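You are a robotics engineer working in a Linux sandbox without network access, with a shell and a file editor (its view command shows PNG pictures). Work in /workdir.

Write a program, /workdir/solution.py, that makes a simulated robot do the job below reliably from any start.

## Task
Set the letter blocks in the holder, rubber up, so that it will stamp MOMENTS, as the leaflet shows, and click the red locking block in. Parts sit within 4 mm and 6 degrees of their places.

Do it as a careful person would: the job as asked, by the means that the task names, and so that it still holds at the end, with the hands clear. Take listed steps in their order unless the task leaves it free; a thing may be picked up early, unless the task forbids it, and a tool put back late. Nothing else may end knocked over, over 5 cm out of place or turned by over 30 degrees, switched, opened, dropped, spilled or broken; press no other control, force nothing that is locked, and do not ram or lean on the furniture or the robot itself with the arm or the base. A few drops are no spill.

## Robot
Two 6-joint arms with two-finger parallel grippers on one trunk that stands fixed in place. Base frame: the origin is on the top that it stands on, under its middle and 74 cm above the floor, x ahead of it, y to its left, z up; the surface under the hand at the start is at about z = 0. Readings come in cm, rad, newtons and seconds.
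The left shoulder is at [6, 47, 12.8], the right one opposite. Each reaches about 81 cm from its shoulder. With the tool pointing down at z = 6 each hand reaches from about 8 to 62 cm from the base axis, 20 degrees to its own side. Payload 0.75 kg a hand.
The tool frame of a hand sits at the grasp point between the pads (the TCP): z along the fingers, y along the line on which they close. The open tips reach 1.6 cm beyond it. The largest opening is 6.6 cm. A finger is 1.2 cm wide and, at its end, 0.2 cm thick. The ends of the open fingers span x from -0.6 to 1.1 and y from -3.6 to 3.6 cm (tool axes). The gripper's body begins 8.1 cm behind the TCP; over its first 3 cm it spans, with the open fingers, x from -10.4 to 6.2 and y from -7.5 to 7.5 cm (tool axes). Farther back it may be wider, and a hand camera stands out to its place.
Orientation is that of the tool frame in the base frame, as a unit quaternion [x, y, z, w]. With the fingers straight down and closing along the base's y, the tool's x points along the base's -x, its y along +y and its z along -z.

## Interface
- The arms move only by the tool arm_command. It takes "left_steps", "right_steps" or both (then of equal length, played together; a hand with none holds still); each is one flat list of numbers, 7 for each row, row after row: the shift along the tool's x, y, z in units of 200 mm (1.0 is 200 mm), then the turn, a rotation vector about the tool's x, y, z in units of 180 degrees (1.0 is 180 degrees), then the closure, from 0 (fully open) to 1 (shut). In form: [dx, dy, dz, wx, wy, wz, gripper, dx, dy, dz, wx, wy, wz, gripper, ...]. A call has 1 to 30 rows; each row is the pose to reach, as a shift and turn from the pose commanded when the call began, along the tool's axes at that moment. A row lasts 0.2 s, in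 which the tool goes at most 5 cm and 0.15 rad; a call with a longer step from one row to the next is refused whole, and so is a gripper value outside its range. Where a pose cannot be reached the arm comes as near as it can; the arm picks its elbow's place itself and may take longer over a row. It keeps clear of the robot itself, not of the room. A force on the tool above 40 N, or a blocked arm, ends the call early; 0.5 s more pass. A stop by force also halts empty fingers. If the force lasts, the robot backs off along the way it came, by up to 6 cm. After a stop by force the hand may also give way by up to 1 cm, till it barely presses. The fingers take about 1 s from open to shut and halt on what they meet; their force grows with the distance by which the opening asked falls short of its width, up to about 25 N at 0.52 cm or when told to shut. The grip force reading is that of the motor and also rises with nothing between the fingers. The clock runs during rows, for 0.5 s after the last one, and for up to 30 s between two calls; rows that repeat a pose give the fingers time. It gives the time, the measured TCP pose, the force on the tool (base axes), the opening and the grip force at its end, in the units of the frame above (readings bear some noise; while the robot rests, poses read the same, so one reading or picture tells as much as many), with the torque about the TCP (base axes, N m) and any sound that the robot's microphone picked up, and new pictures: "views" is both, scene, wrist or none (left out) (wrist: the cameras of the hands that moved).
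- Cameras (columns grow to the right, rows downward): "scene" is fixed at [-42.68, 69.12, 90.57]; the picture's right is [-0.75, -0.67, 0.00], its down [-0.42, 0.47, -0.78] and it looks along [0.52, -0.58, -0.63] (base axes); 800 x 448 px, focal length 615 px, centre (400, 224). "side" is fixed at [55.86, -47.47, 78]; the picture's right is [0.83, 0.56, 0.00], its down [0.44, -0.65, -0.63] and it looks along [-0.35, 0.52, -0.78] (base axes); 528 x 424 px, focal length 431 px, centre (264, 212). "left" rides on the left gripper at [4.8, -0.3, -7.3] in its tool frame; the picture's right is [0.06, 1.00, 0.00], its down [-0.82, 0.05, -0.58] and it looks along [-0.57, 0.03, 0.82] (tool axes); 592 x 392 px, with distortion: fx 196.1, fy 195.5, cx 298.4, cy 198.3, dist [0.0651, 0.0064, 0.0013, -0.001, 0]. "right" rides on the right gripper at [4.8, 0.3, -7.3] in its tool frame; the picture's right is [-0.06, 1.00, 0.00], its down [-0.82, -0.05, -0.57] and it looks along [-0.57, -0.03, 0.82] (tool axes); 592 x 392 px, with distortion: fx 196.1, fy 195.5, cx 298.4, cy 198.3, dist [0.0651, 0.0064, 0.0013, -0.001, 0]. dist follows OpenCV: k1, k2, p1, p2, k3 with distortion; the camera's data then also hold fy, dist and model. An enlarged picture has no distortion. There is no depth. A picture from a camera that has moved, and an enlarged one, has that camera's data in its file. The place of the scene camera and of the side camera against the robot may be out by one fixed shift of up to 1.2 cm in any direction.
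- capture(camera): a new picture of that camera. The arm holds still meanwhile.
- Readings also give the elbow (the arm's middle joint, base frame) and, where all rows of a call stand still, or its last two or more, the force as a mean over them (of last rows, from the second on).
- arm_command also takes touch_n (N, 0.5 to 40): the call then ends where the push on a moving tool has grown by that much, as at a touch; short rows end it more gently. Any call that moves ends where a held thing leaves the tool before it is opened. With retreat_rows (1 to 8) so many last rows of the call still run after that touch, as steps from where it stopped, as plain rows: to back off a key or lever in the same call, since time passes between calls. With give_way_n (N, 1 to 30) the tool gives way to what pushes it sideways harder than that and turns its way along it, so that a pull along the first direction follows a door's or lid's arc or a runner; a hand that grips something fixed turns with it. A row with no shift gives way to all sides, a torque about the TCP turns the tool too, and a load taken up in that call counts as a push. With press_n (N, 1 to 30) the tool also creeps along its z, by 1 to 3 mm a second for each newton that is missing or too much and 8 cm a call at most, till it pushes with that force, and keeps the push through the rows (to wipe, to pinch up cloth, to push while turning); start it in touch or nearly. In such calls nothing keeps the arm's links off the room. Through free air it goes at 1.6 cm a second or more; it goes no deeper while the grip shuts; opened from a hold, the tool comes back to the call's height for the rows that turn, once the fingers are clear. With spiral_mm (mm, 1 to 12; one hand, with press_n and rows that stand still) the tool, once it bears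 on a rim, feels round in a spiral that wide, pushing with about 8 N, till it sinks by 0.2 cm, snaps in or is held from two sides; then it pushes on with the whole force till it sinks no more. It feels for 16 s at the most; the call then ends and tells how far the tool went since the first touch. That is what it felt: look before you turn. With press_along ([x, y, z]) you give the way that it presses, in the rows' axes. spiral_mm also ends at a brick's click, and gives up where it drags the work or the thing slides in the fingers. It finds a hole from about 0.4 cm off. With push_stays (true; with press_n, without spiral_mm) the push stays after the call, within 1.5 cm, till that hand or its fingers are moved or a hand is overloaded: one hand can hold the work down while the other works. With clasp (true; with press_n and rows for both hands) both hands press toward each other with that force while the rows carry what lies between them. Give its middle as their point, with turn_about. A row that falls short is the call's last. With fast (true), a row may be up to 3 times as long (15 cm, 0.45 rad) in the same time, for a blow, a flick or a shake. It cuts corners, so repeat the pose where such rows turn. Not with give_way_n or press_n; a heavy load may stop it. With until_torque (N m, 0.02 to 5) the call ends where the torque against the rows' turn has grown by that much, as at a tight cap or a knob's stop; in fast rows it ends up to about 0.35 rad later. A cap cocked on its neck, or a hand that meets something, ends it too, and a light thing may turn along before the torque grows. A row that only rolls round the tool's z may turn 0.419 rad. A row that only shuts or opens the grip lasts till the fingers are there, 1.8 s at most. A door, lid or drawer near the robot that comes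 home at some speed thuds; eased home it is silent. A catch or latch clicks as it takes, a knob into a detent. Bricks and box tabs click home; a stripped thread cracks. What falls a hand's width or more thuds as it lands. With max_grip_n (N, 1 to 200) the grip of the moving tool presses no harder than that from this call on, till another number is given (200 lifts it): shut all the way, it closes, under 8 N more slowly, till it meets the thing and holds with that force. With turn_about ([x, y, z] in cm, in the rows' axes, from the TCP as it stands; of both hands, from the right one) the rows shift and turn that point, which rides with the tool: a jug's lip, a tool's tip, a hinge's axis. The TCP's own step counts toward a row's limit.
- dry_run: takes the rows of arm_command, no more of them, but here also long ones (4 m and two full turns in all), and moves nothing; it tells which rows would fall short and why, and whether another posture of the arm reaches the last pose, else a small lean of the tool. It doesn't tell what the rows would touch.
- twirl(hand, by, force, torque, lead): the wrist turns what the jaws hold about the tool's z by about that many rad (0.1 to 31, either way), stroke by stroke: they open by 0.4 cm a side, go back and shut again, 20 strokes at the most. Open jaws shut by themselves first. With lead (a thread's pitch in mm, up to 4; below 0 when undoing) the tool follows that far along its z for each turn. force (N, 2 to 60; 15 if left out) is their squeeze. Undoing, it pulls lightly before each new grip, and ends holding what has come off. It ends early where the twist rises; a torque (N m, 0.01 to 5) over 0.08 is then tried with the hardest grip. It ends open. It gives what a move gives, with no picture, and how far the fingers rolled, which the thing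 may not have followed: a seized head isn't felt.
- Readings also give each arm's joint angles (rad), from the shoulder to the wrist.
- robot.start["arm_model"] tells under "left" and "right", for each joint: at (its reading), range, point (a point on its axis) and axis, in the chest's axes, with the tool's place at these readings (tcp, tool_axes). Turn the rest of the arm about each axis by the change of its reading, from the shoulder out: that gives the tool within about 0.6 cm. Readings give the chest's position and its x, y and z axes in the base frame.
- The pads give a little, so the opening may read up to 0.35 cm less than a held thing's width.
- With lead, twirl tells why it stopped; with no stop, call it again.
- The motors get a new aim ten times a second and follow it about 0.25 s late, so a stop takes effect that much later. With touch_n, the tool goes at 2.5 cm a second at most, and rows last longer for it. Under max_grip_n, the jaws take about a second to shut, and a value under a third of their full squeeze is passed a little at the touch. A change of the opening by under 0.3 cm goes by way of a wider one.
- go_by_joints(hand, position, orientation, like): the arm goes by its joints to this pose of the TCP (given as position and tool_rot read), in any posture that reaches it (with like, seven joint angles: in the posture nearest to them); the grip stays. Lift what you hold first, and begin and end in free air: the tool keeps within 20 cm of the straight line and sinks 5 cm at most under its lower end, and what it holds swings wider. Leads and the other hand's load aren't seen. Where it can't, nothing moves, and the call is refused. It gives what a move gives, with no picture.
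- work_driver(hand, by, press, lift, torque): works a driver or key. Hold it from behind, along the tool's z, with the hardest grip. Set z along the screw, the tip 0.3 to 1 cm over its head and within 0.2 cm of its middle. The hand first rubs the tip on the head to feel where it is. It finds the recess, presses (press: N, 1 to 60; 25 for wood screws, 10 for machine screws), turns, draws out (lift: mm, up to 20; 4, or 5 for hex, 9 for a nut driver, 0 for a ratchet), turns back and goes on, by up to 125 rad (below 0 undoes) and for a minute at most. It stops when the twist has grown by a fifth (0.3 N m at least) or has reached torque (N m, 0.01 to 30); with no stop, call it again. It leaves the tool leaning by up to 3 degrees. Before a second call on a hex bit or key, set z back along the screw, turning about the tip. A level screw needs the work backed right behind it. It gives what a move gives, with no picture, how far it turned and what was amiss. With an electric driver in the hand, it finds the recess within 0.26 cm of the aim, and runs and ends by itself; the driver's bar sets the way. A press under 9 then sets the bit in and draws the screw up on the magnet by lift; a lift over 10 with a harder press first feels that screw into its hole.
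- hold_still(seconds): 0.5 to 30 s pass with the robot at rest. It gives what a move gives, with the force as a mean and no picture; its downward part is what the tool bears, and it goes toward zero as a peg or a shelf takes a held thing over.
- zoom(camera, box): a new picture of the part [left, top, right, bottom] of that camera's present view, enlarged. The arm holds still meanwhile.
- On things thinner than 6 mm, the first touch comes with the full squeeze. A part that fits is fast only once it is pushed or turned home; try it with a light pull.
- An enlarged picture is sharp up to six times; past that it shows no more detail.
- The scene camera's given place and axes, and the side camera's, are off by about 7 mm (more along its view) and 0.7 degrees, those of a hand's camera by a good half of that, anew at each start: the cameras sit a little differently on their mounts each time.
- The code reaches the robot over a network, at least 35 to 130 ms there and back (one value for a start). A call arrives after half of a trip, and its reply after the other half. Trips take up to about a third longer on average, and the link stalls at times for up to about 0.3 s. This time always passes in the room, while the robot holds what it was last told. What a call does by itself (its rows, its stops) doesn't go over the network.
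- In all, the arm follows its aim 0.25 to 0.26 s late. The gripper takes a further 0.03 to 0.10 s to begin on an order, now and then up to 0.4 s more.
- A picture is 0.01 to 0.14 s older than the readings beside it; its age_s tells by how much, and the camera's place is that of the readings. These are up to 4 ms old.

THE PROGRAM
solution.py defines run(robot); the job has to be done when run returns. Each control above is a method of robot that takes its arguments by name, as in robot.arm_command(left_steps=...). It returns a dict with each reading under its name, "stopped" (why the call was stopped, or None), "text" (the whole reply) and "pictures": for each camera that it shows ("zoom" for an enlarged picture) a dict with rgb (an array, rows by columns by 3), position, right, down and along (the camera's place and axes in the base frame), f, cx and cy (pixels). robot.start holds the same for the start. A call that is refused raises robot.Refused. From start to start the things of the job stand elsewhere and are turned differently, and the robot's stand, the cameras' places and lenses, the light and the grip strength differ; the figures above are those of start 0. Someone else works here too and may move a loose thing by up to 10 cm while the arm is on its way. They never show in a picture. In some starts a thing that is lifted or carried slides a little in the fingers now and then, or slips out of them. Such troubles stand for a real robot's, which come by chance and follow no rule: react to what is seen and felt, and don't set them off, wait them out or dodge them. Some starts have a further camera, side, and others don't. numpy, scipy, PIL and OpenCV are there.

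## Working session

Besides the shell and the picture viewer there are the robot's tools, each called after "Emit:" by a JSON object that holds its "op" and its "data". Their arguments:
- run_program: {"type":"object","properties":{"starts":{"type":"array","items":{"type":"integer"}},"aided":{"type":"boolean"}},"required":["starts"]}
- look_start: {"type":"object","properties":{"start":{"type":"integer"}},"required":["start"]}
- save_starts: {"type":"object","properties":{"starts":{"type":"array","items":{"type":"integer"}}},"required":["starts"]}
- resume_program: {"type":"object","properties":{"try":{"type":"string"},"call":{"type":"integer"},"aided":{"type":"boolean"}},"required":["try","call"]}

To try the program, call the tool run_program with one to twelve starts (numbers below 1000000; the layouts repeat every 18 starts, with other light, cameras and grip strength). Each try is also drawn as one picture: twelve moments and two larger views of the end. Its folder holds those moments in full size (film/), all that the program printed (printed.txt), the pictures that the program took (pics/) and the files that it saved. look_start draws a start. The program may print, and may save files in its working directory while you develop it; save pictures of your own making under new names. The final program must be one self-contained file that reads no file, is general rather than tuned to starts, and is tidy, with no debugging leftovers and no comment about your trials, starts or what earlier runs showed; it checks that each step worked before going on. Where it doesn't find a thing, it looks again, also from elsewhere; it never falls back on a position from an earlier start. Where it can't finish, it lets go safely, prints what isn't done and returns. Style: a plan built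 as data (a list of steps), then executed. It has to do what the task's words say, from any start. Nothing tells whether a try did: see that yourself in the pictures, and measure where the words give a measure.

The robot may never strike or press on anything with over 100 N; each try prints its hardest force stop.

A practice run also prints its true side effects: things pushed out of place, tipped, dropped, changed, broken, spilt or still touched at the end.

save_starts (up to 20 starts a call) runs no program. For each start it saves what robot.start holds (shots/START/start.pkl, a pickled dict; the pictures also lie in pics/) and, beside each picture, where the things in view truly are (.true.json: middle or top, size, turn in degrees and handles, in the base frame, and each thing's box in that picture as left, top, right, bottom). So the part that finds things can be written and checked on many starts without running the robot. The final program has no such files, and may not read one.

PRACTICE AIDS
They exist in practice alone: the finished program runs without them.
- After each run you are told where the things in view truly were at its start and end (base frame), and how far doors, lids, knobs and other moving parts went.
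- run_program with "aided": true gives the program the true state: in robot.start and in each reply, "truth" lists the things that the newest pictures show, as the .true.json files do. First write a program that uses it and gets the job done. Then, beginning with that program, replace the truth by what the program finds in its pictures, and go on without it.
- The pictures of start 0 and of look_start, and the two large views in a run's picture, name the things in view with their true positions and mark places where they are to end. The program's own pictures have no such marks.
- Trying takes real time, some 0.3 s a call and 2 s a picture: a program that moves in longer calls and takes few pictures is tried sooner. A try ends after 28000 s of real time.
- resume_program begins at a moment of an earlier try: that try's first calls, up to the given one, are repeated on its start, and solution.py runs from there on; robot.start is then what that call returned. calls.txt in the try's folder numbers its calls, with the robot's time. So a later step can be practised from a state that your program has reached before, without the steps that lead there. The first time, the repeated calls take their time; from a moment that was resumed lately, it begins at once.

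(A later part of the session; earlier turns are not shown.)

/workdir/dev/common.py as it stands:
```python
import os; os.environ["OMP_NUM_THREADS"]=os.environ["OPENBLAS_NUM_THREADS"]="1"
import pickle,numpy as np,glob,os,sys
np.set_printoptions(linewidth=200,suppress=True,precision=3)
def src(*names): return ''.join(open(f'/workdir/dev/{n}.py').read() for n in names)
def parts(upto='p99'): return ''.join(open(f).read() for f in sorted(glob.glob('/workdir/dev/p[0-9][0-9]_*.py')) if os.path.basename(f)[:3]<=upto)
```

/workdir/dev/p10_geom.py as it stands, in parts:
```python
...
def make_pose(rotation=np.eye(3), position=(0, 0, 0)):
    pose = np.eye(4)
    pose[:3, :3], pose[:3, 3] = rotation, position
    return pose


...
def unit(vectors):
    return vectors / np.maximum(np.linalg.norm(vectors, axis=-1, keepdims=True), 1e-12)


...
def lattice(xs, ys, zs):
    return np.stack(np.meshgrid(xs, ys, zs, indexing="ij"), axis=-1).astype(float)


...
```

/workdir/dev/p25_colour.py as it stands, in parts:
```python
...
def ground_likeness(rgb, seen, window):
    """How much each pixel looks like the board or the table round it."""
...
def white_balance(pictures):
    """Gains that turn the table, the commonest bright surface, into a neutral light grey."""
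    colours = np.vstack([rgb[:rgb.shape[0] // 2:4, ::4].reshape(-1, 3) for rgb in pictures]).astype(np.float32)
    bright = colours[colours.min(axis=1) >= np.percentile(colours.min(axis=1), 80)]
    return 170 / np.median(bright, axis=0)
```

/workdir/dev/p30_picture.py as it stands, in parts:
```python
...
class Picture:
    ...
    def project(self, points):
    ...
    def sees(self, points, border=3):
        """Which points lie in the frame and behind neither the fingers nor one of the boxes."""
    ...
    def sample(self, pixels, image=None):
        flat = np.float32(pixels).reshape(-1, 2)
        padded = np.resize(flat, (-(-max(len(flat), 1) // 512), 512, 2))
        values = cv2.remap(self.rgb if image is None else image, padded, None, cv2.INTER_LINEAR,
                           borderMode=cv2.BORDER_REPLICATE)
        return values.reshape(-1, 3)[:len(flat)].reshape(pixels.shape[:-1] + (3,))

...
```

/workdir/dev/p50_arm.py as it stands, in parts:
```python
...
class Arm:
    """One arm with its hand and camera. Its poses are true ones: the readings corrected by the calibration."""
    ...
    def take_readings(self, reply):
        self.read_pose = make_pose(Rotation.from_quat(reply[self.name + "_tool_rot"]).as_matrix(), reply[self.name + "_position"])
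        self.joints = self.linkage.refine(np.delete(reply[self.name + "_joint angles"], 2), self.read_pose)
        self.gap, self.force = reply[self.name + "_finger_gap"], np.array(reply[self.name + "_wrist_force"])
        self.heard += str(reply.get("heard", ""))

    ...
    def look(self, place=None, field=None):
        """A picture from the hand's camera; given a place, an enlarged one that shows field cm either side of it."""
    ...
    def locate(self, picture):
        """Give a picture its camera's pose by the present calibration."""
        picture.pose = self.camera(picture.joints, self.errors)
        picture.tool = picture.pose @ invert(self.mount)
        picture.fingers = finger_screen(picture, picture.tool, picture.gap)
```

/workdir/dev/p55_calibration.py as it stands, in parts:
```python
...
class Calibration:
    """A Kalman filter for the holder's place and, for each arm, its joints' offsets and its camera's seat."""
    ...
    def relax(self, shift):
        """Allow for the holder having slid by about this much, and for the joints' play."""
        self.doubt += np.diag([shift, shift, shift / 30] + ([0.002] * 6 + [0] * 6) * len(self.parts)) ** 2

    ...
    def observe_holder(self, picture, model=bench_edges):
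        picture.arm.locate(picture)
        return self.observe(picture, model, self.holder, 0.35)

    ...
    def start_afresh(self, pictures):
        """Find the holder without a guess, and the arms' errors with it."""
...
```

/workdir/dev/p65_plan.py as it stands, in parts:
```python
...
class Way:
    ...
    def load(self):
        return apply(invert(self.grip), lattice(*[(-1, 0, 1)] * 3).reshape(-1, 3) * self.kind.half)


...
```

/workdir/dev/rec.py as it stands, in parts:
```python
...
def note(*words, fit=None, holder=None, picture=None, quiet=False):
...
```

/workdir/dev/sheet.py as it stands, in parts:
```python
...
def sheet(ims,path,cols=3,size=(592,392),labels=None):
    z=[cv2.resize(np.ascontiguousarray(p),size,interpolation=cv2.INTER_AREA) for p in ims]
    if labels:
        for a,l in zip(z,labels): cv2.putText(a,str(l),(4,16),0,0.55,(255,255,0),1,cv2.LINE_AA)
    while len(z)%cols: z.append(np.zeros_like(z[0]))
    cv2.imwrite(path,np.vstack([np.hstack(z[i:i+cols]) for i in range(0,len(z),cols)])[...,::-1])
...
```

Emit:
{"op": "run_program", "data": {"starts": [0,2,3,8,10,14], "aided": true}}

```text
start 0: the program ran to its end; ended at 557 s after 266 calls; force stops 0; side effects: none; picture: runs/017_start0/film.png
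truly, at the start (base frame, cm): pink letter block middle [41.2, -10.0, 2.0], turned 141.0 degrees; yellow letter block middle [35.2, -8.0, 2.0], turned 76.0 degrees; pink letter block middle [23.0, 25.3, 2.0], turned -119.0 degrees; green letter block middle [35.7, -31.1, 2.0], turned 131.0 degrees; blue letter block middle [12.1, -8.0, 1.4], turned -3.0 degrees; orange letter block middle [38.2, -18.8, 2.0], turned -98.0 degrees; white letter block middle [31.3, 6.9, 2.0], turned 62.0 degrees; red locking block middle [45.3, -2.4, 1.3], turned 89.0 degrees; grey letter block middle [30.0, -21.0, 2.0], turned -78.0 degrees; letter stamp holder middle [25.5, -1.0, 1.8], turned -90.0 degrees; blue project board middle [30.0, -1.0, 0.7], turned -90.0 degrees; purple letter block middle [36.0, 2.5, 2.0], turned -95.0 degrees; title stamp leaflet middle [58.6, 3.5, 13.3], turned -91.0 degrees
truly, at the end (base frame, cm): pink letter block middle [25.4, -9.6, 3.2], turned -90.0 degrees; yellow letter block middle [25.4, -6.7, 3.2], turned -90.0 degrees; pink letter block middle [25.5, -3.8, 3.2], turned -90.0 degrees; green letter block middle [25.4, -1.1, 3.2], turned -90.0 degrees; blue letter block middle [25.4, 1.2, 3.2], turned -90.0 degrees; orange letter block middle [25.4, 3.7, 3.2], turned -90.0 degrees; white letter block middle [25.4, 5.9, 3.2], turned -90.0 degrees; red locking block middle [25.5, 8.3, 3.2], turned 89.0 degrees; grey letter block middle [30.0, -21.0, 2.0], turned -78.0 degrees; folded cream baby top middle [40.2, 73.6, 3.4], turned -89.0 degrees; folded blue baby top middle [40.4, 73.8, 1.4], turned -91.0 degrees; cream keepsake tray middle [40.2, 74.0, 1.3], turned -90.0 degrees; green twine spool middle [61.5, 54.0, 2.5], turned 90.0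 degrees; pink twine spool middle [62.5, -55.0, 2.5], turned 90.0 degrees

start 2: the program ran to its end; ended at 841 s after 341 calls; force stops 0; side effects: none; picture: runs/017_start2/film.png
truly, at the start (base frame, cm): pink letter block middle [33.1, -34.8, 1.7], turned 167.0 degrees; yellow letter block middle [35.5, 25.2, 2.0], turned -73.0 degrees; pink letter block middle [29.9, 23.8, 2.0], turned -60.0 degrees; green letter block middle [33.4, -15.7, 2.0], turned -93.0 degrees; blue letter block middle [25.1, 18.3, 2.0], turned 39.0 degrees; orange letter block middle [44.3, 9.0, 1.8], turned 75.0 degrees; white letter block middle [19.7, -13.1, 2.0], turned 14.0 degrees; red locking block middle [14.0, -1.0, 1.3], turned -12.0 degrees; grey letter block middle [30.0, -21.0, 2.0], turned -78.0 degrees; purple letter block middle [36.0, 2.5, 2.0], turned -95.0 degrees; letter stamp holder middle [25.5, -1.0, 1.8], turned -90.0 degrees; blue project board middle [30.0, -1.0, 0.7], turned -90.0 degrees; title stamp leaflet middle [58.0, -1.0, 13.3], turned -90.0 degrees
truly, at the end (base frame, cm): pink letter block middle [25.4, -9.8, 3.2], turned -90.0 degrees; yellow letter block middle [25.4, -6.9, 3.2], turned 90.0 degrees; pink letter block middle [25.4, -4.0, 3.2], turned -90.0 degrees; green letter block middle [25.4, -1.3, 3.2], turned -90.0 degrees; blue letter block middle [25.4, 1.0, 3.2], turned -90.0 degrees; orange letter block middle [25.4, 3.4, 3.2], turned -90.0 degrees; white letter block middle [19.7, -13.1, 2.0], turned 14.0 degrees; red locking block middle [14.0, -1.0, 1.3], turned -12.0 degrees; letter stamp holder middle [25.4, -1.1, 1.8], turned -90.0 degrees; blue project board middle [30.0, -1.0, 0.7],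 turned -90.0 degrees; grey letter block middle [30.0, -21.0, 2.0], turned -78.0 degrees; purple letter block middle [36.0, 2.5, 2.0], turned -95.0 degrees; folded cream baby top middle [40.3, 73.6, 3.4], turned -89.0 degrees; folded blue baby top middle [40.4, 73.8, 1.4], turned -91.0 degrees; cream keepsake tray middle [40.2, 74.0, 1.3], turned -90.0 degrees
[254] set the S block in slot 7: S is not in sight
[289] set the S block in slot 7: S is not in sight
[307] set the S block in slot 7: S is not in sight
[341] set the S block in slot 7: S is not in sight
[341] Not done: set the S block in slot 7; set the red block in slot 8; take the hands clear

start 3: the program ran to its end; ended at 730 s after 348 calls; force stops 0; side effects: none; picture: runs/017_start3/film.png
truly, at the start (base frame, cm): pink letter block middle [18.2, -6.3, 2.0], turned -47.0 degrees; yellow letter block middle [10.7, 27.8, 1.4], turned -21.0 degrees; pink letter block middle [28.9, 27.6, 1.7], turned -44.0 degrees; green letter block middle [42.7, -21.0, 2.0], turned 61.0 degrees; blue letter block middle [15.1, 6.2, 1.7], turned -91.0 degrees; orange letter block middle [27.9, 9.9, 2.0], turned -106.0 degrees; white letter block middle [41.7, 11.9, 2.0], turned 167.0 degrees; red locking block middle [41.2, -1.6, 1.9], turned 116.0 degrees; letter stamp holder middle [25.5, -6.0, 1.8], turned -90.0 degrees; purple letter block middle [36.0, -2.5, 2.0], turned -95.0 degrees; blue project board middle [30.0, -6.0, 0.7], turned -90.0 degrees; grey letter block middle [30.0, -26.0, 2.0], turned -78.0 degrees; title stamp leaflet middle [58.2, -5.2, 13.3], turned -89.0 degrees
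truly, at the end (base frame, cm): pink letter block middle [25.4, -14.7, 3.2], turned -90.0 degrees; yellow letter block middle [25.5, -11.8, 3.2], turned 90.0 degrees; pink letter block middle [25.4, -8.9, 3.2], turned -90.0 degrees; green letter block middle [25.4, -6.2, 3.2], turned -90.0 degrees; blue letter block middle [25.4, -3.9, 3.2], turned -90.0 degrees; orange letter block middle [25.4, -1.5, 3.2], turned -90.0 degrees; white letter block middle [25.5, 0.7, 3.2], turned -90.0 degrees; red locking block middle [25.4, 3.1, 3.1], turned 90.0 degrees; grey letter block middle [30.0, -26.0, 2.0], turned -78.0 degrees; folded cream baby top middle [40.2, 68.6, 3.4], turned -89.0 degrees; folded blue baby top middle [40.4, 68.8, 1.4], turned -91.0 degrees; cream keepsake tray middle [40.2, 69.0, 1.3], turned -90.0 degrees; green twine spool middle [61.5, 49.0, 2.5], turned 90.0 degrees; letter stamp holder middle [25.4, -6.0, 1.8], turned -90.0 degrees; pink twine spool middle [62.5, -60.0, 2.5], turned 90.0 degrees; blue project board middle [30.0, -6.0, 0.7], turned -90.0 degrees
[63] set the O block in slot 2: O is no longer where it was

start 8: the program ran to its end; ended at 566 s after 272 calls; force stops 0; side effects: none; picture: runs/017_start8/film.png
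truly, at the start (base frame, cm): pink letter block middle [32.7, -34.9, 1.7], turned -38.0 degrees; yellow letter block middle [31.3, 1.7, 2.0], turned -82.0 degrees; pink letter block middle [14.6, 9.6, 1.7], turned 66.0 degrees; green letter block middle [9.6, -27.3, 1.4], turned -150.0 degrees; blue letter block middle [24.0, 15.5, 2.0], turned -173.0 degrees; orange letter block middle [35.2, 25.1, 2.0], turned -71.0 degrees; white letter block middle [41.3, -8.0, 2.0], turned 99.0 degrees; red locking block middle [39.5, 8.7, 1.9], turned -70.0 degrees; purple letter block middle [36.0, 2.5, 2.0], turned -95.0 degrees; blue project board middle [30.0, -1.0, 0.7], turned -90.0 degrees; letter stamp holder middle [25.5, -1.0, 1.8], turned -90.0 degrees; grey letter block middle [30.0, -21.0, 2.0], turned -78.0 degrees; title stamp leaflet middle [58.2, -8.0, 13.3], turned -90.0 degrees
truly, at the end (base frame, cm): pink letter block middle [25.3, -9.6, 3.2], turned -90.0 degrees; yellow letter block middle [25.4, -6.7, 3.2], turned -90.0 degrees; pink letter block middle [25.4, -3.8, 3.2], turned -90.0 degrees; green letter block middle [25.4, -1.2, 3.2], turned -90.0 degrees; blue letter block middle [25.4, 1.2, 3.2], turned 90.0 degrees; orange letter block middle [25.4, 3.6, 3.2], turned -90.0 degrees; white letter block middle [25.4, 6.0, 3.2], turned -91.0 degrees; red locking block middle [25.4, 8.2, 3.1], turned -91.0 degrees; grey letter block middle [30.0, -21.0, 2.0], turned -78.0 degrees; folded cream baby top middle [40.2, 73.6, 3.4], turned -89.0 degrees; folded blue baby top middle [40.4, 73.8, 1.4], turned -91.0 degrees; cream keepsake tray middle [40.2, 74.0, 1.3], turned -90.0 degrees; green twine spool middle [61.5, 54.0, 2.5], turned 90.0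 degrees; pink twine spool middle [62.5, -55.0, 2.5], turned 90.0 degrees

start 10: the program ran to its end; ended at 492 s after 192 calls; force stops 0; side effects: none; picture: runs/017_start10/film.png
truly, at the start (base frame, cm): pink letter block middle [20.2, -5.9, 1.8], turned 6.0 degrees; yellow letter block middle [36.6, 6.0, 2.0], turned -146.0 degrees; pink letter block middle [28.1, 24.0, 2.0], turned 12.0 degrees; green letter block middle [46.1, -24.8, 2.0], turned -94.0 degrees; blue letter block middle [22.9, 4.1, 2.0], turned -89.0 degrees; orange letter block middle [45.5, -7.2, 2.0], turned 26.0 degrees; white letter block middle [30.5, 14.2, 2.0], turned -170.0 degrees; red locking block middle [47.7, 4.3, 1.9], turned 93.0 degrees; letter stamp holder middle [30.5, -6.0, 1.8], turned -90.0 degrees; blue project board middle [35.0, -6.0, 0.7], turned -90.0 degrees; purple letter block middle [41.0, -2.5, 2.0], turned -95.0 degrees; grey letter block middle [35.0, -26.0, 2.0], turned -78.0 degrees; title stamp leaflet middle [62.9, -4.3, 13.3], turned -88.0 degrees; green twine spool middle [66.5, 49.0, 2.5], turned 90.0 degrees; folded cream baby top middle [45.2, 68.6, 3.4], turned -89.0 degrees
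truly, at the end (base frame, cm): pink letter block middle [30.4, -14.8, 3.2], turned -90.0 degrees; yellow letter block middle [30.4, -11.9, 3.2], turned 90.0 degrees; pink letter block middle [28.1, 24.0, 2.0], turned 12.0 degrees; green letter block middle [46.1, -24.8, 2.0], turned -94.0 degrees; blue letter block middle [22.9, 4.1, 2.0], turned -89.0 degrees; orange letter block middle [45.5, -7.2, 2.0], turned 26.0 degrees; white letter block middle [30.5, 14.2, 2.0], turned -170.0 degrees; red locking block middle [47.7, 4.3, 1.9], turned 93.0 degrees; grey letter block middle [35.0, -26.0, 2.0], turned -78.0 degrees; purple letter block middle [41.0, -2.5, 2.0], turned -95.0 degrees; letter stamp holder middle [30.4, -6.1, 1.8], turned -90.0 degrees; blue project board middle [35.0, -6.0, 0.7], turned -90.0 degrees; title stamp leaflet middle [62.9, -4.3, 13.3], turned -88.0 degrees
[57] set the O block in slot 2: O is no longer where it was
[127] set the M block in slot 3: there is no way to take hold of M
[150] set the M block in slot 3: there is no way to take hold of M
[171] set the M block in slot 3: there is no way to take hold of M
[192] set the M block in slot 3: there is no way to take hold of M
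[192] Not done: set the M block in slot 3; set the E block in slot 4; set the N block in slot 5; set the T block in slot 6; set the S block in slot 7; set the red block in slot 8; take the hands clear

start 14: the program ran to its end; ended at 493 s after 186 calls; force stops 0; side effects: none; picture: runs/017_start14/film.png
truly, at the start (base frame, cm): pink letter block middle [29.4, -23.5, 2.0], turned -125.0 degrees; yellow letter block middle [48.4, -16.9, 2.0], turned 145.0 degrees; pink letter block middle [40.0, 21.6, 2.0], turned 78.0 degrees; green letter block middle [48.0, -4.6, 2.0], turned -49.0 degrees; blue letter block middle [20.7, 9.0, 1.8], turned 132.0 degrees; orange letter block middle [20.0, -14.7, 1.7], turned -113.0 degrees; white letter block middle [38.5, 13.8, 2.0], turned 170.0 degrees; red locking block middle [45.4, 11.3, 1.9], turned 37.0 degrees; letter stamp holder middle [30.5, -6.0, 1.8], turned -90.0 degrees; purple letter block middle [41.0, -2.5, 2.0], turned -95.0 degrees; blue project board middle [35.0, -6.0, 0.7], turned -90.0 degrees; grey letter block middle [35.0, -26.0, 2.0], turned -78.0 degrees; title stamp leaflet middle [63.2, -1.8, 13.3], turned -89.0 degrees
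truly, at the end (base frame, cm): pink letter block middle [30.4, -14.8, 3.2], turned -90.0 degrees; yellow letter block middle [30.4, -11.8, 3.2], turned 90.0 degrees; pink letter block middle [40.0, 21.6, 2.0], turned 78.0 degrees; green letter block middle [48.0, -4.6, 2.0], turned -49.0 degrees; blue letter block middle [20.7, 9.0, 1.8], turned 132.0 degrees; orange letter block middle [20.0, -14.6, 1.7], turned -113.0 degrees; white letter block middle [38.5, 13.8, 2.0], turned 170.0 degrees; red locking block middle [45.4, 11.3, 1.9], turned 37.0 degrees; purple letter block middle [41.0, -2.5, 2.0], turned -95.0 degrees; grey letter block middle [35.0, -26.0, 2.0], turned -78.0 degrees; blue project board middle [35.0, -6.0, 0.7], turned -90.0 degrees; letter stamp holder middle [30.4, -6.1, 1.8], turned -90.0 degrees; title stamp leaflet middle [63.2, -1.8, 13.3], turned -89.0 degrees; green twine spool middle [66.5, 49.0, 2.5], turned 90.0 degrees
[23] set the M block in slot 1: there is no way to take hold of M
[67] set the O block in slot 2: O is not in sight
[122] set the M block in slot 3: there is no way to take hold of M
[144] set the M block in slot 3: there is no way to take hold of M
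[165] set the M block in slot 3: there is no way to take hold of M
[186] set the M block in slot 3: there is no way to take hold of M
[186] Not done: set the M block in slot 3; set the E block in slot 4; set the N block in slot 5; set the T block in slot 6; set the S block in slot 7; set the red block in slot 8; take the hands clear
```

```bash
cd /workdir/runs; ls | tail -8; for n in 2 10 14 3; do echo "== $n"; grep -nE "survey|examine|way|PRINT|marks" 017_start$n/notes.txt | cut -c1-420 | tail -22; done
```

```text
015_start11
016_start11
017_start0
017_start10
017_start14
017_start2
017_start3
017_start8
== 2
108:[251] examine S left []
109:[254] examine S left []
110:[254] PRINT set the S block in slot 7: S is not in sight
111:[274] survey [0.88 0.81 0.69 0.47 0.81 0.78 0.64 0.55] [24.73 -1.05 -1.56] [(A, (1.43), [35.2, 2.7]), (red, (0.59), [13.7, -1.1]), (red, (0.5), [23.8, 7.8]), (R, (0.45), [29.3, -21.0]), (R, (0.26), [6.3, 1.1])]
112:[276] examine S right []
113:[279] examine S left []
114:[282] examine S right []
115:[284] examine S right []
116:[287] examine S right []
117:[289] examine S right []
118:[289] PRINT set the S block in slot 7: S is not in sight
119:[307] survey [0.89 0.81 0.76 0.7  0.86 0.76 0.72 0.59] [25.01 -1.06 -1.56] [(A, (1.58), [35.6, 2.6]), (R, (0.79), [29.7, -20.9]), (red, (0.54), [13.8, -0.9]), (red, (0.52), [24.2, 7.9])]
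120:[307] PRINT set the S block in slot 7: S is not in sight
121:[325] survey [0.77 0.8  0.73 0.71 0.69 0.75 0.71 0.53] [24.9  -1.06 -1.56] [(A, (1.64), [35.4, 2.6]), (R, (0.81), [29.5, -20.9]), (red, (0.57), [13.7, -1.2]), (red, (0.49), [24.8, 8.0]), (R, (0.27), [6.0, 1.9]), (R, (0.25), [15.7, -42.9])]
122:[328] examine S left []
123:[331] examine S right []
124:[334] examine S right []
125:[337] examine S right []
126:[339] examine S right []
127:[341] examine S right []
128:[341] PRINT set the S block in slot 7: S is not in sight
129:[341] PRINT Not done: set the S block in slot 7; set the red block in slot 8; take the hands clear
== 10
1:[21] survey [0.89 0.81 0.86 0.75 0.87 0.78 0.78 0.69] [30.12 -6.   -1.57] [(A, (1.61), [40.6, -2.4]), (O, (1.59), [36.2, 5.9]), (M, (1.27), [27.4, 24.1]), (T, (1.27), [45.1, -7.0]), (N, (1.14), [22.5, 4.0]), (E, (1.12), [45.7, -24.8]), (S, (1.01), [30.1, 14.2]), (M, (0.97), [19.6, -5.9]), (R, (0.8), [34.6, -26.0]), (red, (0.62), [47.2, 4.2]), (red, (0.62), [29.7, 3.1]), (T, (0.61), [31.1, -15.0]), (T, (0.51), [31.3
2:[23] examine M right [(M, 1.85, 0.7, 17), (M, 1.63, 0.41, 2)]
3:[23] way M right 3.2 17 None
17:[54] examine O left [(O, 1.83, 0.81, 0), (O, 1.83, 0.81, 1)]
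18:[54] way O right 4.0 12 None
20:[57] PRINT set the O block in slot 2: O is no longer where it was
21:[76] survey [0.9  0.85 0.87 0.82 0.79 0.63 0.79 0.73] [29.72 -6.09 -1.57] [(A, (1.63), [40.3, -2.7]), (N, (1.24), [22.2, 4.1]), (M, (1.1), [27.2, 24.0]), (S, (1.07), [29.7, 14.3]), (T, (1.04), [44.5, -6.9]), (O, (0.93), [43.3, 9.2]), (T, (0.68), [30.9, -8.0]), (T, (0.62), [30.9, -5.3]), (R, (0.55), [34.3, -26.0]), (red, (0.52), [46.8, 4.1]), (red, (0.48), [29.4, 3.1]), (T, (0.42), [29.8, -10.4]), (T, (0.4), [30.9,
22:[79] examine O left [(O, 1.78, 0.83, 1), (O, 1.78, 0.83, 1)]
23:[79] way O left 1.7 18 None
43:[127] examine M left [(M, 1.82, 0.78, 0), (M, 1.81, 0.8, 1)]
44:[127] PRINT set the M block in slot 3: there is no way to take hold of M
45:[147] survey [0.78 0.79 0.84 0.8  0.73 0.6  0.71 0.83] [29.99 -6.05 -1.57] [(A, (1.59), [40.6, -2.3]), (N, (1.28), [22.5, 4.2]), (T, (1.27), [45.0, -7.1]), (M, (1.18), [27.3, 23.8]), (S, (1.1), [29.9, 14.4]), (E, (1.05), [45.5, -24.7]), (R, (0.81), [34.5, -26.0]), (red, (0.66), [29.8, 3.0]), (T, (0.65), [31.2, -8.7]), (red, (0.65), [47.1, 4.2]), (T, (0.59), [31.2, -6.7]), (T, (0.49), [31.2, -4.7]), (R, (0.37), [-0
46:[150] examine M left [(M, 1.94, 0.74, 0), (M, 1.93, 0.74, 0)]
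47:[150] PRINT set the M block in slot 3: there is no way to take hold of M
48:[168] survey [0.75 0.8  0.83 0.82 0.74 0.67 0.73 0.8 ] [29.89 -6.06 -1.57] [(A, (1.6), [40.3, -2.5]), (T, (1.29), [44.9, -7.1]), (N, (1.2), [22.3, 4.0]), (M, (1.14), [27.2, 24.0]), (S, (1.07), [29.8, 14.3]), (E, (1.06), [45.6, -24.8]), (R, (0.79), [34.3, -26.0]), (T, (0.68), [31.0, -9.1]), (red, (0.63), [29.3, 3.0]), (red, (0.61), [46.8, 4.3]), (T, (0.53), [31.0, -5.4]), (T, (0.4), [28.6, -9.0]), (T, (0.37), [31.0
49:[171] examine M left [(M, 1.93, 0.76, 0), (M, 1.93, 0.76, 0)]
50:[171] PRINT set the M block in slot 3: there is no way to take hold of M
51:[189] survey [0.86 0.86 0.88 0.77 0.78 0.59 0.74 0.73] [29.78 -6.07 -1.57] [(A, (1.67), [40.3, -2.5]), (M, (1.29), [27.2, 24.0]), (N, (1.26), [22.2, 4.1]), (T, (1.09), [44.7, -6.7]), (S, (1.04), [29.7, 14.3]), (T, (0.67), [30.8, -8.6]), (red, (0.53), [46.9, 4.3]), (R, (0.53), [34.3, -26.0]), (T, (0.51), [31.1, -5.5]), (red, (0.5), [29.4, 3.1]), (T, (0.41), [28.5, -8.5]), (T, (0.39), [30.9, -2.5])]
52:[192] examine M left [(M, 1.93, 0.75, 0), (M, 1.93, 0.75, 0)]
53:[192] PRINT set the M block in slot 3: there is no way to take hold of M
54:[192] PRINT Not done: set the M block in slot 3; set the E block in slot 4; set the N block in slot 5; set the T block in slot 6; set the S block in slot 7; set the red block in slot 8; take the hands clear
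== 14
1:[21] survey [0.82 0.82 0.82 0.76 0.82 0.84 0.7  0.73] [30.6  -6.23 -1.58] [(A, (1.6), [41.2, -2.7]), (O, (1.53), [48.2, -17.3]), (M, (1.42), [29.3, -23.7]), (M, (1.31), [40.0, 21.2]), (E, (1.21), [48.1, -4.8]), (S, (1.01), [38.7, 13.6]), (T, (1.0), [19.7, -14.8]), (R, (0.78), [34.8, -26.2]), (T, (0.76), [31.5, -15.4]), (N, (0.69), [20.6, 8.9]), (T, (0.64), [31.6, -10.3]), (red, (0.64), [30.0, 2.8]), (T, (0.6), [31.
2:[23] examine M right [(M, 1.8, 0.71, 1), (M, 1.8, 0.71, 1)]
3:[23] PRINT set the M block in slot 1: there is no way to take hold of M
4:[41] survey [0.66 0.83 0.79 0.88 0.86 0.73 0.85 0.68] [30.34 -6.24 -1.58] [(A, (1.61), [40.8, -2.9]), (M, (1.43), [39.8, 21.4]), (M, (1.35), [29.1, -23.9]), (T, (1.1), [19.5, -14.7]), (S, (1.05), [38.4, 13.5]), (N, (0.81), [20.3, 8.9]), (E, (0.8), [47.7, -4.7]), (T, (0.73), [31.5, -9.6]), (T, (0.7), [31.5, -6.9]), (R, (0.69), [34.5, -26.4]), (T, (0.61), [31.5, -3.8]), (red, (0.52), [29.7, 3.1]), (T, (0.46), [30.4, 
5:[43] examine M right [(M, 1.86, 0.67, 1), (M, 1.85, 0.66, 1)]
6:[43] way M right 0.0 1 None
20:[67] PRINT set the O block in slot 2: O is not in sight
21:[86] survey [0.78 0.75 0.81 0.76 0.78 0.66 0.72 0.78] [30.55 -6.25 -1.58] [(A, (1.53), [41.1, -2.6]), (O, (1.45), [48.3, -17.3]), (M, (1.36), [40.1, 21.2]), (S, (1.1), [38.4, 13.5]), (E, (1.06), [48.2, -4.9]), (T, (0.91), [19.8, -14.5]), (N, (0.88), [20.5, 8.9]), (T, (0.7), [31.5, -10.0]), (red, (0.7), [45.5, 10.8]), (red, (0.69), [30.2, 2.8]), (T, (0.68), [31.7, -6.7]), (R, (0.63), [34.9, -26.1]), (T, (0.58), [31
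22:[88] examine O right [(O, 1.83, 0.77, 1), (O, 1.83, 0.77, 1)]
23:[88] way O right 3.5 12 None
38:[122] examine M left [(M, 1.88, 0.56, 0), (M, 1.88, 0.56, 0)]
39:[122] PRINT set the M block in slot 3: there is no way to take hold of M
40:[141] survey [0.68 0.76 0.77 0.75 0.75 0.71 0.76 0.84] [30.44 -6.34 -1.58] [(A, (1.6), [41.1, -2.8]), (M, (1.37), [40.0, 21.2]), (E, (1.19), [48.0, -5.0]), (T, (1.05), [19.6, -14.7]), (S, (0.94), [38.7, 13.5]), (N, (0.85), [20.5, 8.7]), (T, (0.7), [31.4, -9.3]), (R, (0.65), [34.7, -26.4]), (red, (0.63), [30.0, 2.7]), (red, (0.58), [45.1, 11.0]), (T, (0.53), [31.6, -5.3]), (T, (0.42), [31.7, -2.6]), (R, (0.26), [11
41:[144] examine M left [(M, 1.84, 0.58, 0), (M, 1.83, 0.58, 0)]
42:[144] PRINT set the M block in slot 3: there is no way to take hold of M
43:[162] survey [0.68 0.82 0.78 0.7  0.85 0.61 0.78 0.68] [30.26 -6.32 -1.58] [(A, (1.59), [40.7, -3.0]), (M, (1.43), [39.8, 21.4]), (T, (1.14), [19.5, -14.7]), (S, (1.03), [38.5, 13.4]), (N, (0.8), [20.2, 8.9]), (T, (0.71), [29.0, -8.8]), (T, (0.69), [31.3, -8.8]), (T, (0.67), [31.4, -5.6]), (E, (0.62), [47.7, -4.6]), (R, (0.58), [34.5, -26.4]), (red, (0.54), [30.0, 2.8]), (T, (0.51), [31.4, -2.5]), (R, (0.31), [-4.
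44:[165] examine M left [(M, 1.86, 0.57, 1), (M, 1.86, 0.56, 0)]
45:[165] PRINT set the M block in slot 3: there is no way to take hold of M
46:[183] survey [0.81 0.77 0.82 0.77 0.78 0.63 0.72 0.8 ] [30.49 -6.24 -1.58] [(A, (1.58), [41.0, -2.7]), (M, (1.28), [40.0, 21.3]), (S, (1.14), [38.4, 13.5]), (E, (1.04), [48.0, -4.8]), (T, (0.94), [19.8, -14.5]), (N, (0.87), [20.5, 8.9]), (T, (0.72), [31.5, -8.5]), (red, (0.7), [45.4, 10.9]), (red, (0.68), [30.2, 2.8]), (T, (0.67), [31.7, -6.3]), (R, (0.61), [34.9, -26.1]), (T, (0.46), [31.7, -0.1])]
47:[186] examine M left [(M, 1.88, 0.56, 0), (M, 1.88, 0.56, 0)]
48:[186] PRINT set the M block in slot 3: there is no way to take hold of M
49:[186] PRINT Not done: set the M block in slot 3; set the E block in slot 4; set the N block in slot 5; set the T block in slot 6; set the S block in slot 7; set the red block in slot 8; take the hands clear
== 3
1:[21] survey [0.85 0.85 0.85 0.85 0.77 0.78 0.76 0.78] [25.64 -6.08 -1.58] [(A, (1.62), [36.1, -2.7]), (O, (1.42), [11.7, 28.0]), (M, (1.27), [18.3, -6.3]), (E, (1.21), [42.5, -21.3]), (T, (1.15), [28.2, 9.8]), (M, (1.02), [29.2, 27.7]), (N, (0.94), [15.1, 6.2]), (R, (0.76), [29.8, -26.2]), (S, (0.69), [41.9, 11.5]), (red, (0.64), [41.3, -2.0]), (red, (0.55), [24.7, 3.1]), (R, (0.29), [6.4, -1.7]), (R, (0.26), [17.1
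2:[23] examine M right [(M, 1.87, 0.75, 1), (M, 1.87, 0.75, 1)]
3:[23] way M right 0.0 1 None
17:[58] examine O left [(O, 1.8, 0.77, 0), (O, 1.8, 0.77, 0)]
18:[58] way O left 1.2 18 None
21:[63] PRINT set the O block in slot 2: O is no longer where it was
22:[84] survey [0.81 0.93 0.8  0.86 0.87 0.77 0.81 0.81] [25.35 -6.08 -1.58] [(A, (1.64), [35.8, -2.8]), (T, (1.3), [27.8, 10.0]), (O, (1.16), [4.3, 30.2]), (M, (1.09), [29.0, 28.0]), (N, (0.89), [14.9, 6.6]), (S, (0.78), [41.5, 11.9]), (E, (0.67), [42.3, -21.4]), (red, (0.66), [40.8, -2.0]), (R, (0.46), [29.6, -26.1]), (red, (0.41), [25.4, 2.9]), (R, (0.29), [3.5, 1.3]), (R, (0.27), [47.1, 3.8]), (T, (0.27), [26.5, 
23:[87] examine O left [(O, 1.65, 0.76, 1), (O, 1.65, 0.74, 1)]
24:[87] way O left 1.6 25 None
39:[126] examine M left [(M, 1.82, 0.7, 11)]
40:[126] way M left 0.7 15 None
65:[187] examine E right [(E, 1.26, 0.76, 0), (E, 1.25, 0.76, 0)]
66:[187] way E right 0.0 0 None
81:[218] examine N left [(N, 1.25, 0.68, 16), (N, 1.15, 0.42, 2)]
82:[218] way N right 0.3 17 None
97:[255] examine T left [(T, 1.66, 0.84, 1), (T, 1.66, 0.84, 1)]
98:[255] way T left 0.2 7 None
113:[284] examine S left [(S, 0.87, 0.72, 1), (S, 0.87, 0.72, 1), (S, 0.79, 0.61, 1)]
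114:[284] way S left 0.9 1 None
129:[317] examine red right [(red, 0.79, 0.76, 1), (red, 0.79, 0.76, 1), (red, 0.93, 0.6, 3)]
130:[317] marks 0.87 4.65
131:[317] way red right 1.6 12 None
```

```bash
cd /workdir/dev; cat > sv.py <<'EOF'
"""Offline access to the survey pictures of logged runs."""
from common import *
exec(parts('p69')+'\ndef note(*a,**k): pass\n')
class Stub:
    def __init__(s,start): s.start=start
def truth_of(reply):
    t=reply.get('truth')
    if t is None: return []
    return t['things'] if isinstance(t,dict) and 'things' in t else t
def surveys(run):
    log=pickle.load(open(f'/workdir/runs/{run}/log.pkl','rb'))
    arms=[Arm(Stub(log[0][2]),n) for n in('left','right')]
    groups=[];last=None;cur=[]
    for i,(n,a,r) in enumerate(log):
        if n=='capture': cur.append(i)
        elif n=='zoom' and cur: groups.append(cur);cur=[]
    if cur: groups.append(cur)
    groups=[g[k:k+8] for g in groups for k in range(0,len(g),8)]
    first=True
    for g in groups:
        pictures=[]
        for i in g:
            arm=arms[log[i][1]['camera']=='right']
            j=max(k for k in range(i) if log[k][0] in('arm_command','go_by_joints','start') and not isinstance(log[k][2],str))
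            arm.take_readings(log[j][2])
            class R:
                capture=staticmethod(lambda camera: log[i][2])
            arm.robot=R
            pictures.append(arm.look())
        if first:
            for arm in arms:
                own=[p for p in pictures if p.arm is arm]
                gains=np.float32(white_balance([p.rgb for p in own])); arm.balance=arm.balance*gains
                for p in own: p.rgb*=gains
            cal=Calibration(arms); cal.start_afresh(pictures); first=False
        else:
            cal.relax(0.5); [cal.observe_holder(p) for p in pictures]
        T={}
        for i in g:
            for t in truth_of(log[i][2]): T[(t['name'],tuple(np.round(t['centre'],0)))]=t
        for p in pictures: p.arm.locate(p)
        yield g,pictures,cal,list(T.values())
EOF
python - <<'EOF'
import pickle
log=pickle.load(open('/workdir/runs/017_start2/log.pkl','rb'))
for i,(n,a,r) in enumerate(log[:6]):
    print(i,n,[k for k in r] if n=='capture' else '')
r=[r for n,a,r in log if n=='capture'][0]
print(type(r['truth']), str(r['truth'])[:600])
EOF
cat sheet.py; sed -n 1p ../runs/017_start2/notes.txt
```

```text
0 start 
1 go_by_joints 
2 arm_command 
3 go_by_joints 
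4 arm_command 
5 arm_command 
<class 'list'> [{'name': 'pink letter block', 'centre': [33.1, -34.8, 1.7], 'size': [3.1, 3.0, 2.8], 'yaw': 167.0, 'tilt': 13, 'foot_top_z': [0.0, 3.4]}, {'name': 'yellow letter block', 'centre': [35.5, 25.2, 2.0], 'size': [2.7, 3.0, 2.8], 'yaw': -73.0, 'tilt': 0, 'foot_top_z': [0.6, 3.5]}, {'name': 'pink letter block', 'centre': [29.9, 23.8, 2.0], 'size': [3.1, 3.0, 2.8], 'yaw': -60.0, 'tilt': 0, 'foot_top_z': [0.6, 3.5]}, {'name': 'green letter block', 'centre': [33.4, -15.7, 2.0], 'size': [2.2, 3.0, 2.8], 'yaw': -93.0, 'tilt': 0, 'foot_top_z': [0.6, 3.5]}, {'name': 'blue letter block', 'centre': [25.1, 18
import sys,pickle,numpy as np,cv2
def sheet(ims,path,cols=3,size=(592,392),labels=None):
    z=[cv2.resize(np.ascontiguousarray(p),size,interpolation=cv2.INTER_AREA) for p in ims]
    if labels:
        for a,l in zip(z,labels): cv2.putText(a,str(l),(4,16),0,0.55,(255,255,0),1,cv2.LINE_AA)
    while len(z)%cols: z.append(np.zeros_like(z[0]))
    cv2.imwrite(path,np.vstack([np.hstack(z[i:i+cols]) for i in range(0,len(z),cols)])[...,::-1])
if __name__=='__main__':
    L=pickle.load(open(sys.argv[1]+'/log.pkl','rb'))
    P=[(i,e['tag'],p['rgb']) for i,e in enumerate(L) if i for p in e['r']['pictures'].values()]
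    print([(k,a,b) for k,(a,b,_) in enumerate(P)])
    sel=[int(a) for a in sys.argv[2:]] or range(len(P))
    sheet([P[k][2] for k in sel],'v/a.png',labels=[f'{k} {P[k][1]}' for k in sel])
[21] survey [0.87 0.8  0.85 0.81 0.78 0.73 0.66 0.73] [25.16 -1.08 -1.56] [(A, (1.59), [35.6, 2.5]), (O, (1.47), [34.8, 25.2]), (M, (1.23), [29.2, 23.7]), (N, (1.18), [24.7, 18.2]), (M, (1.13), [32.5, -35.2]), (T, (1.04), [44.2, 9.0]), (E, (0.98), [33.1, -15.8]), (R, (0.82), [29.6, -21.0]), (red, (0.56), [14.0, -1.2]), (red, (0.5), [25.1, 7.8]), (R, (0.27), [6.0, 0.1]), (R, (0.25), [15.8, -43.1]), (R, (0.25), [1.9, -3.3]), (R, (0.25), [11.0, 38.2])]
```

```bash
cd /workdir/dev; cat > t_a.py <<'EOF'
from sv import *
from sheet import sheet
g,P,cal,T=next(surveys('017_start2'))
ims=[]
for p in P:
    im=np.clip(p.rgb,0,255).astype(np.uint8).copy()
    for t in T:
        if 'white' in t['name']:
            x,y=p.project(np.array(t['centre'])).astype(int); cv2.circle(im,(int(x),int(y)),22,(255,255,0),1)
    ims.append(im)
sheet(ims[3:],'../v/a.png',cols=3,size=(500,331))
EOF
timeout 200 python t_a.py
```

```text
(no output)
```

View /workdir/v/a.png

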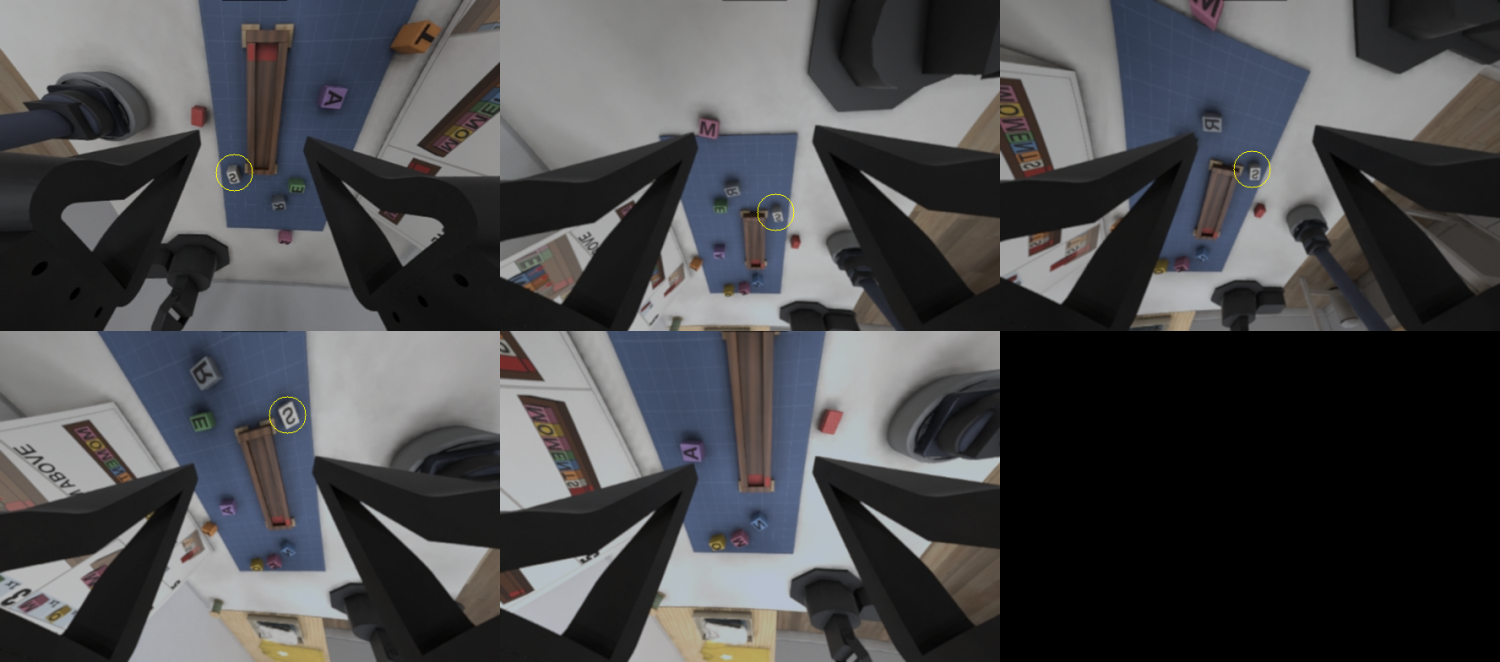

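```bash
cd /workdir/dev; cat > t_a.py <<'EOF'
from sv import *
g,pictures,cal,T=next(surveys('017_start2'))
points = lattice(np.arange(-10, 62, 1 / 3), np.arange(-56, 56, 1 / 3), 2.2)[:, :, 0]
total, weights = 0, []
for picture in pictures:
    picture.boxes=[(make_pose(position=(0, 0, 4)), np.array([3.5, 3.5, 6]))]
    rgb, seen, ray = picture.sample(picture.project(points)), picture.sees(points), picture.eye - points
    clear = cv2.blur(np.float32(seen), (9, 9)) ** 2 * seen * np.clip(unit(ray)[..., 2] - 0.5, 0, 1)
    weights.append(clear / np.sum(ray ** 2, axis=-1))
    total = total + weights[-1] * (1 - ground_likeness(rgb, seen, 30))
novel = np.float32(total / (sum(weights) + 1e-6))
strength = (cv2.GaussianBlur(novel, (0, 0), 2.4) - cv2.GaussianBlur(novel, (0, 0), 7.5) / 2)
im=np.vstack([novel,np.clip(strength*2,0,1)])
cv2.imwrite('../v/a.png',cv2.resize((im*255).astype(np.uint8),None,fx=2,fy=2))
EOF
timeout 200 python t_a.py
```

```text
(no output)
```

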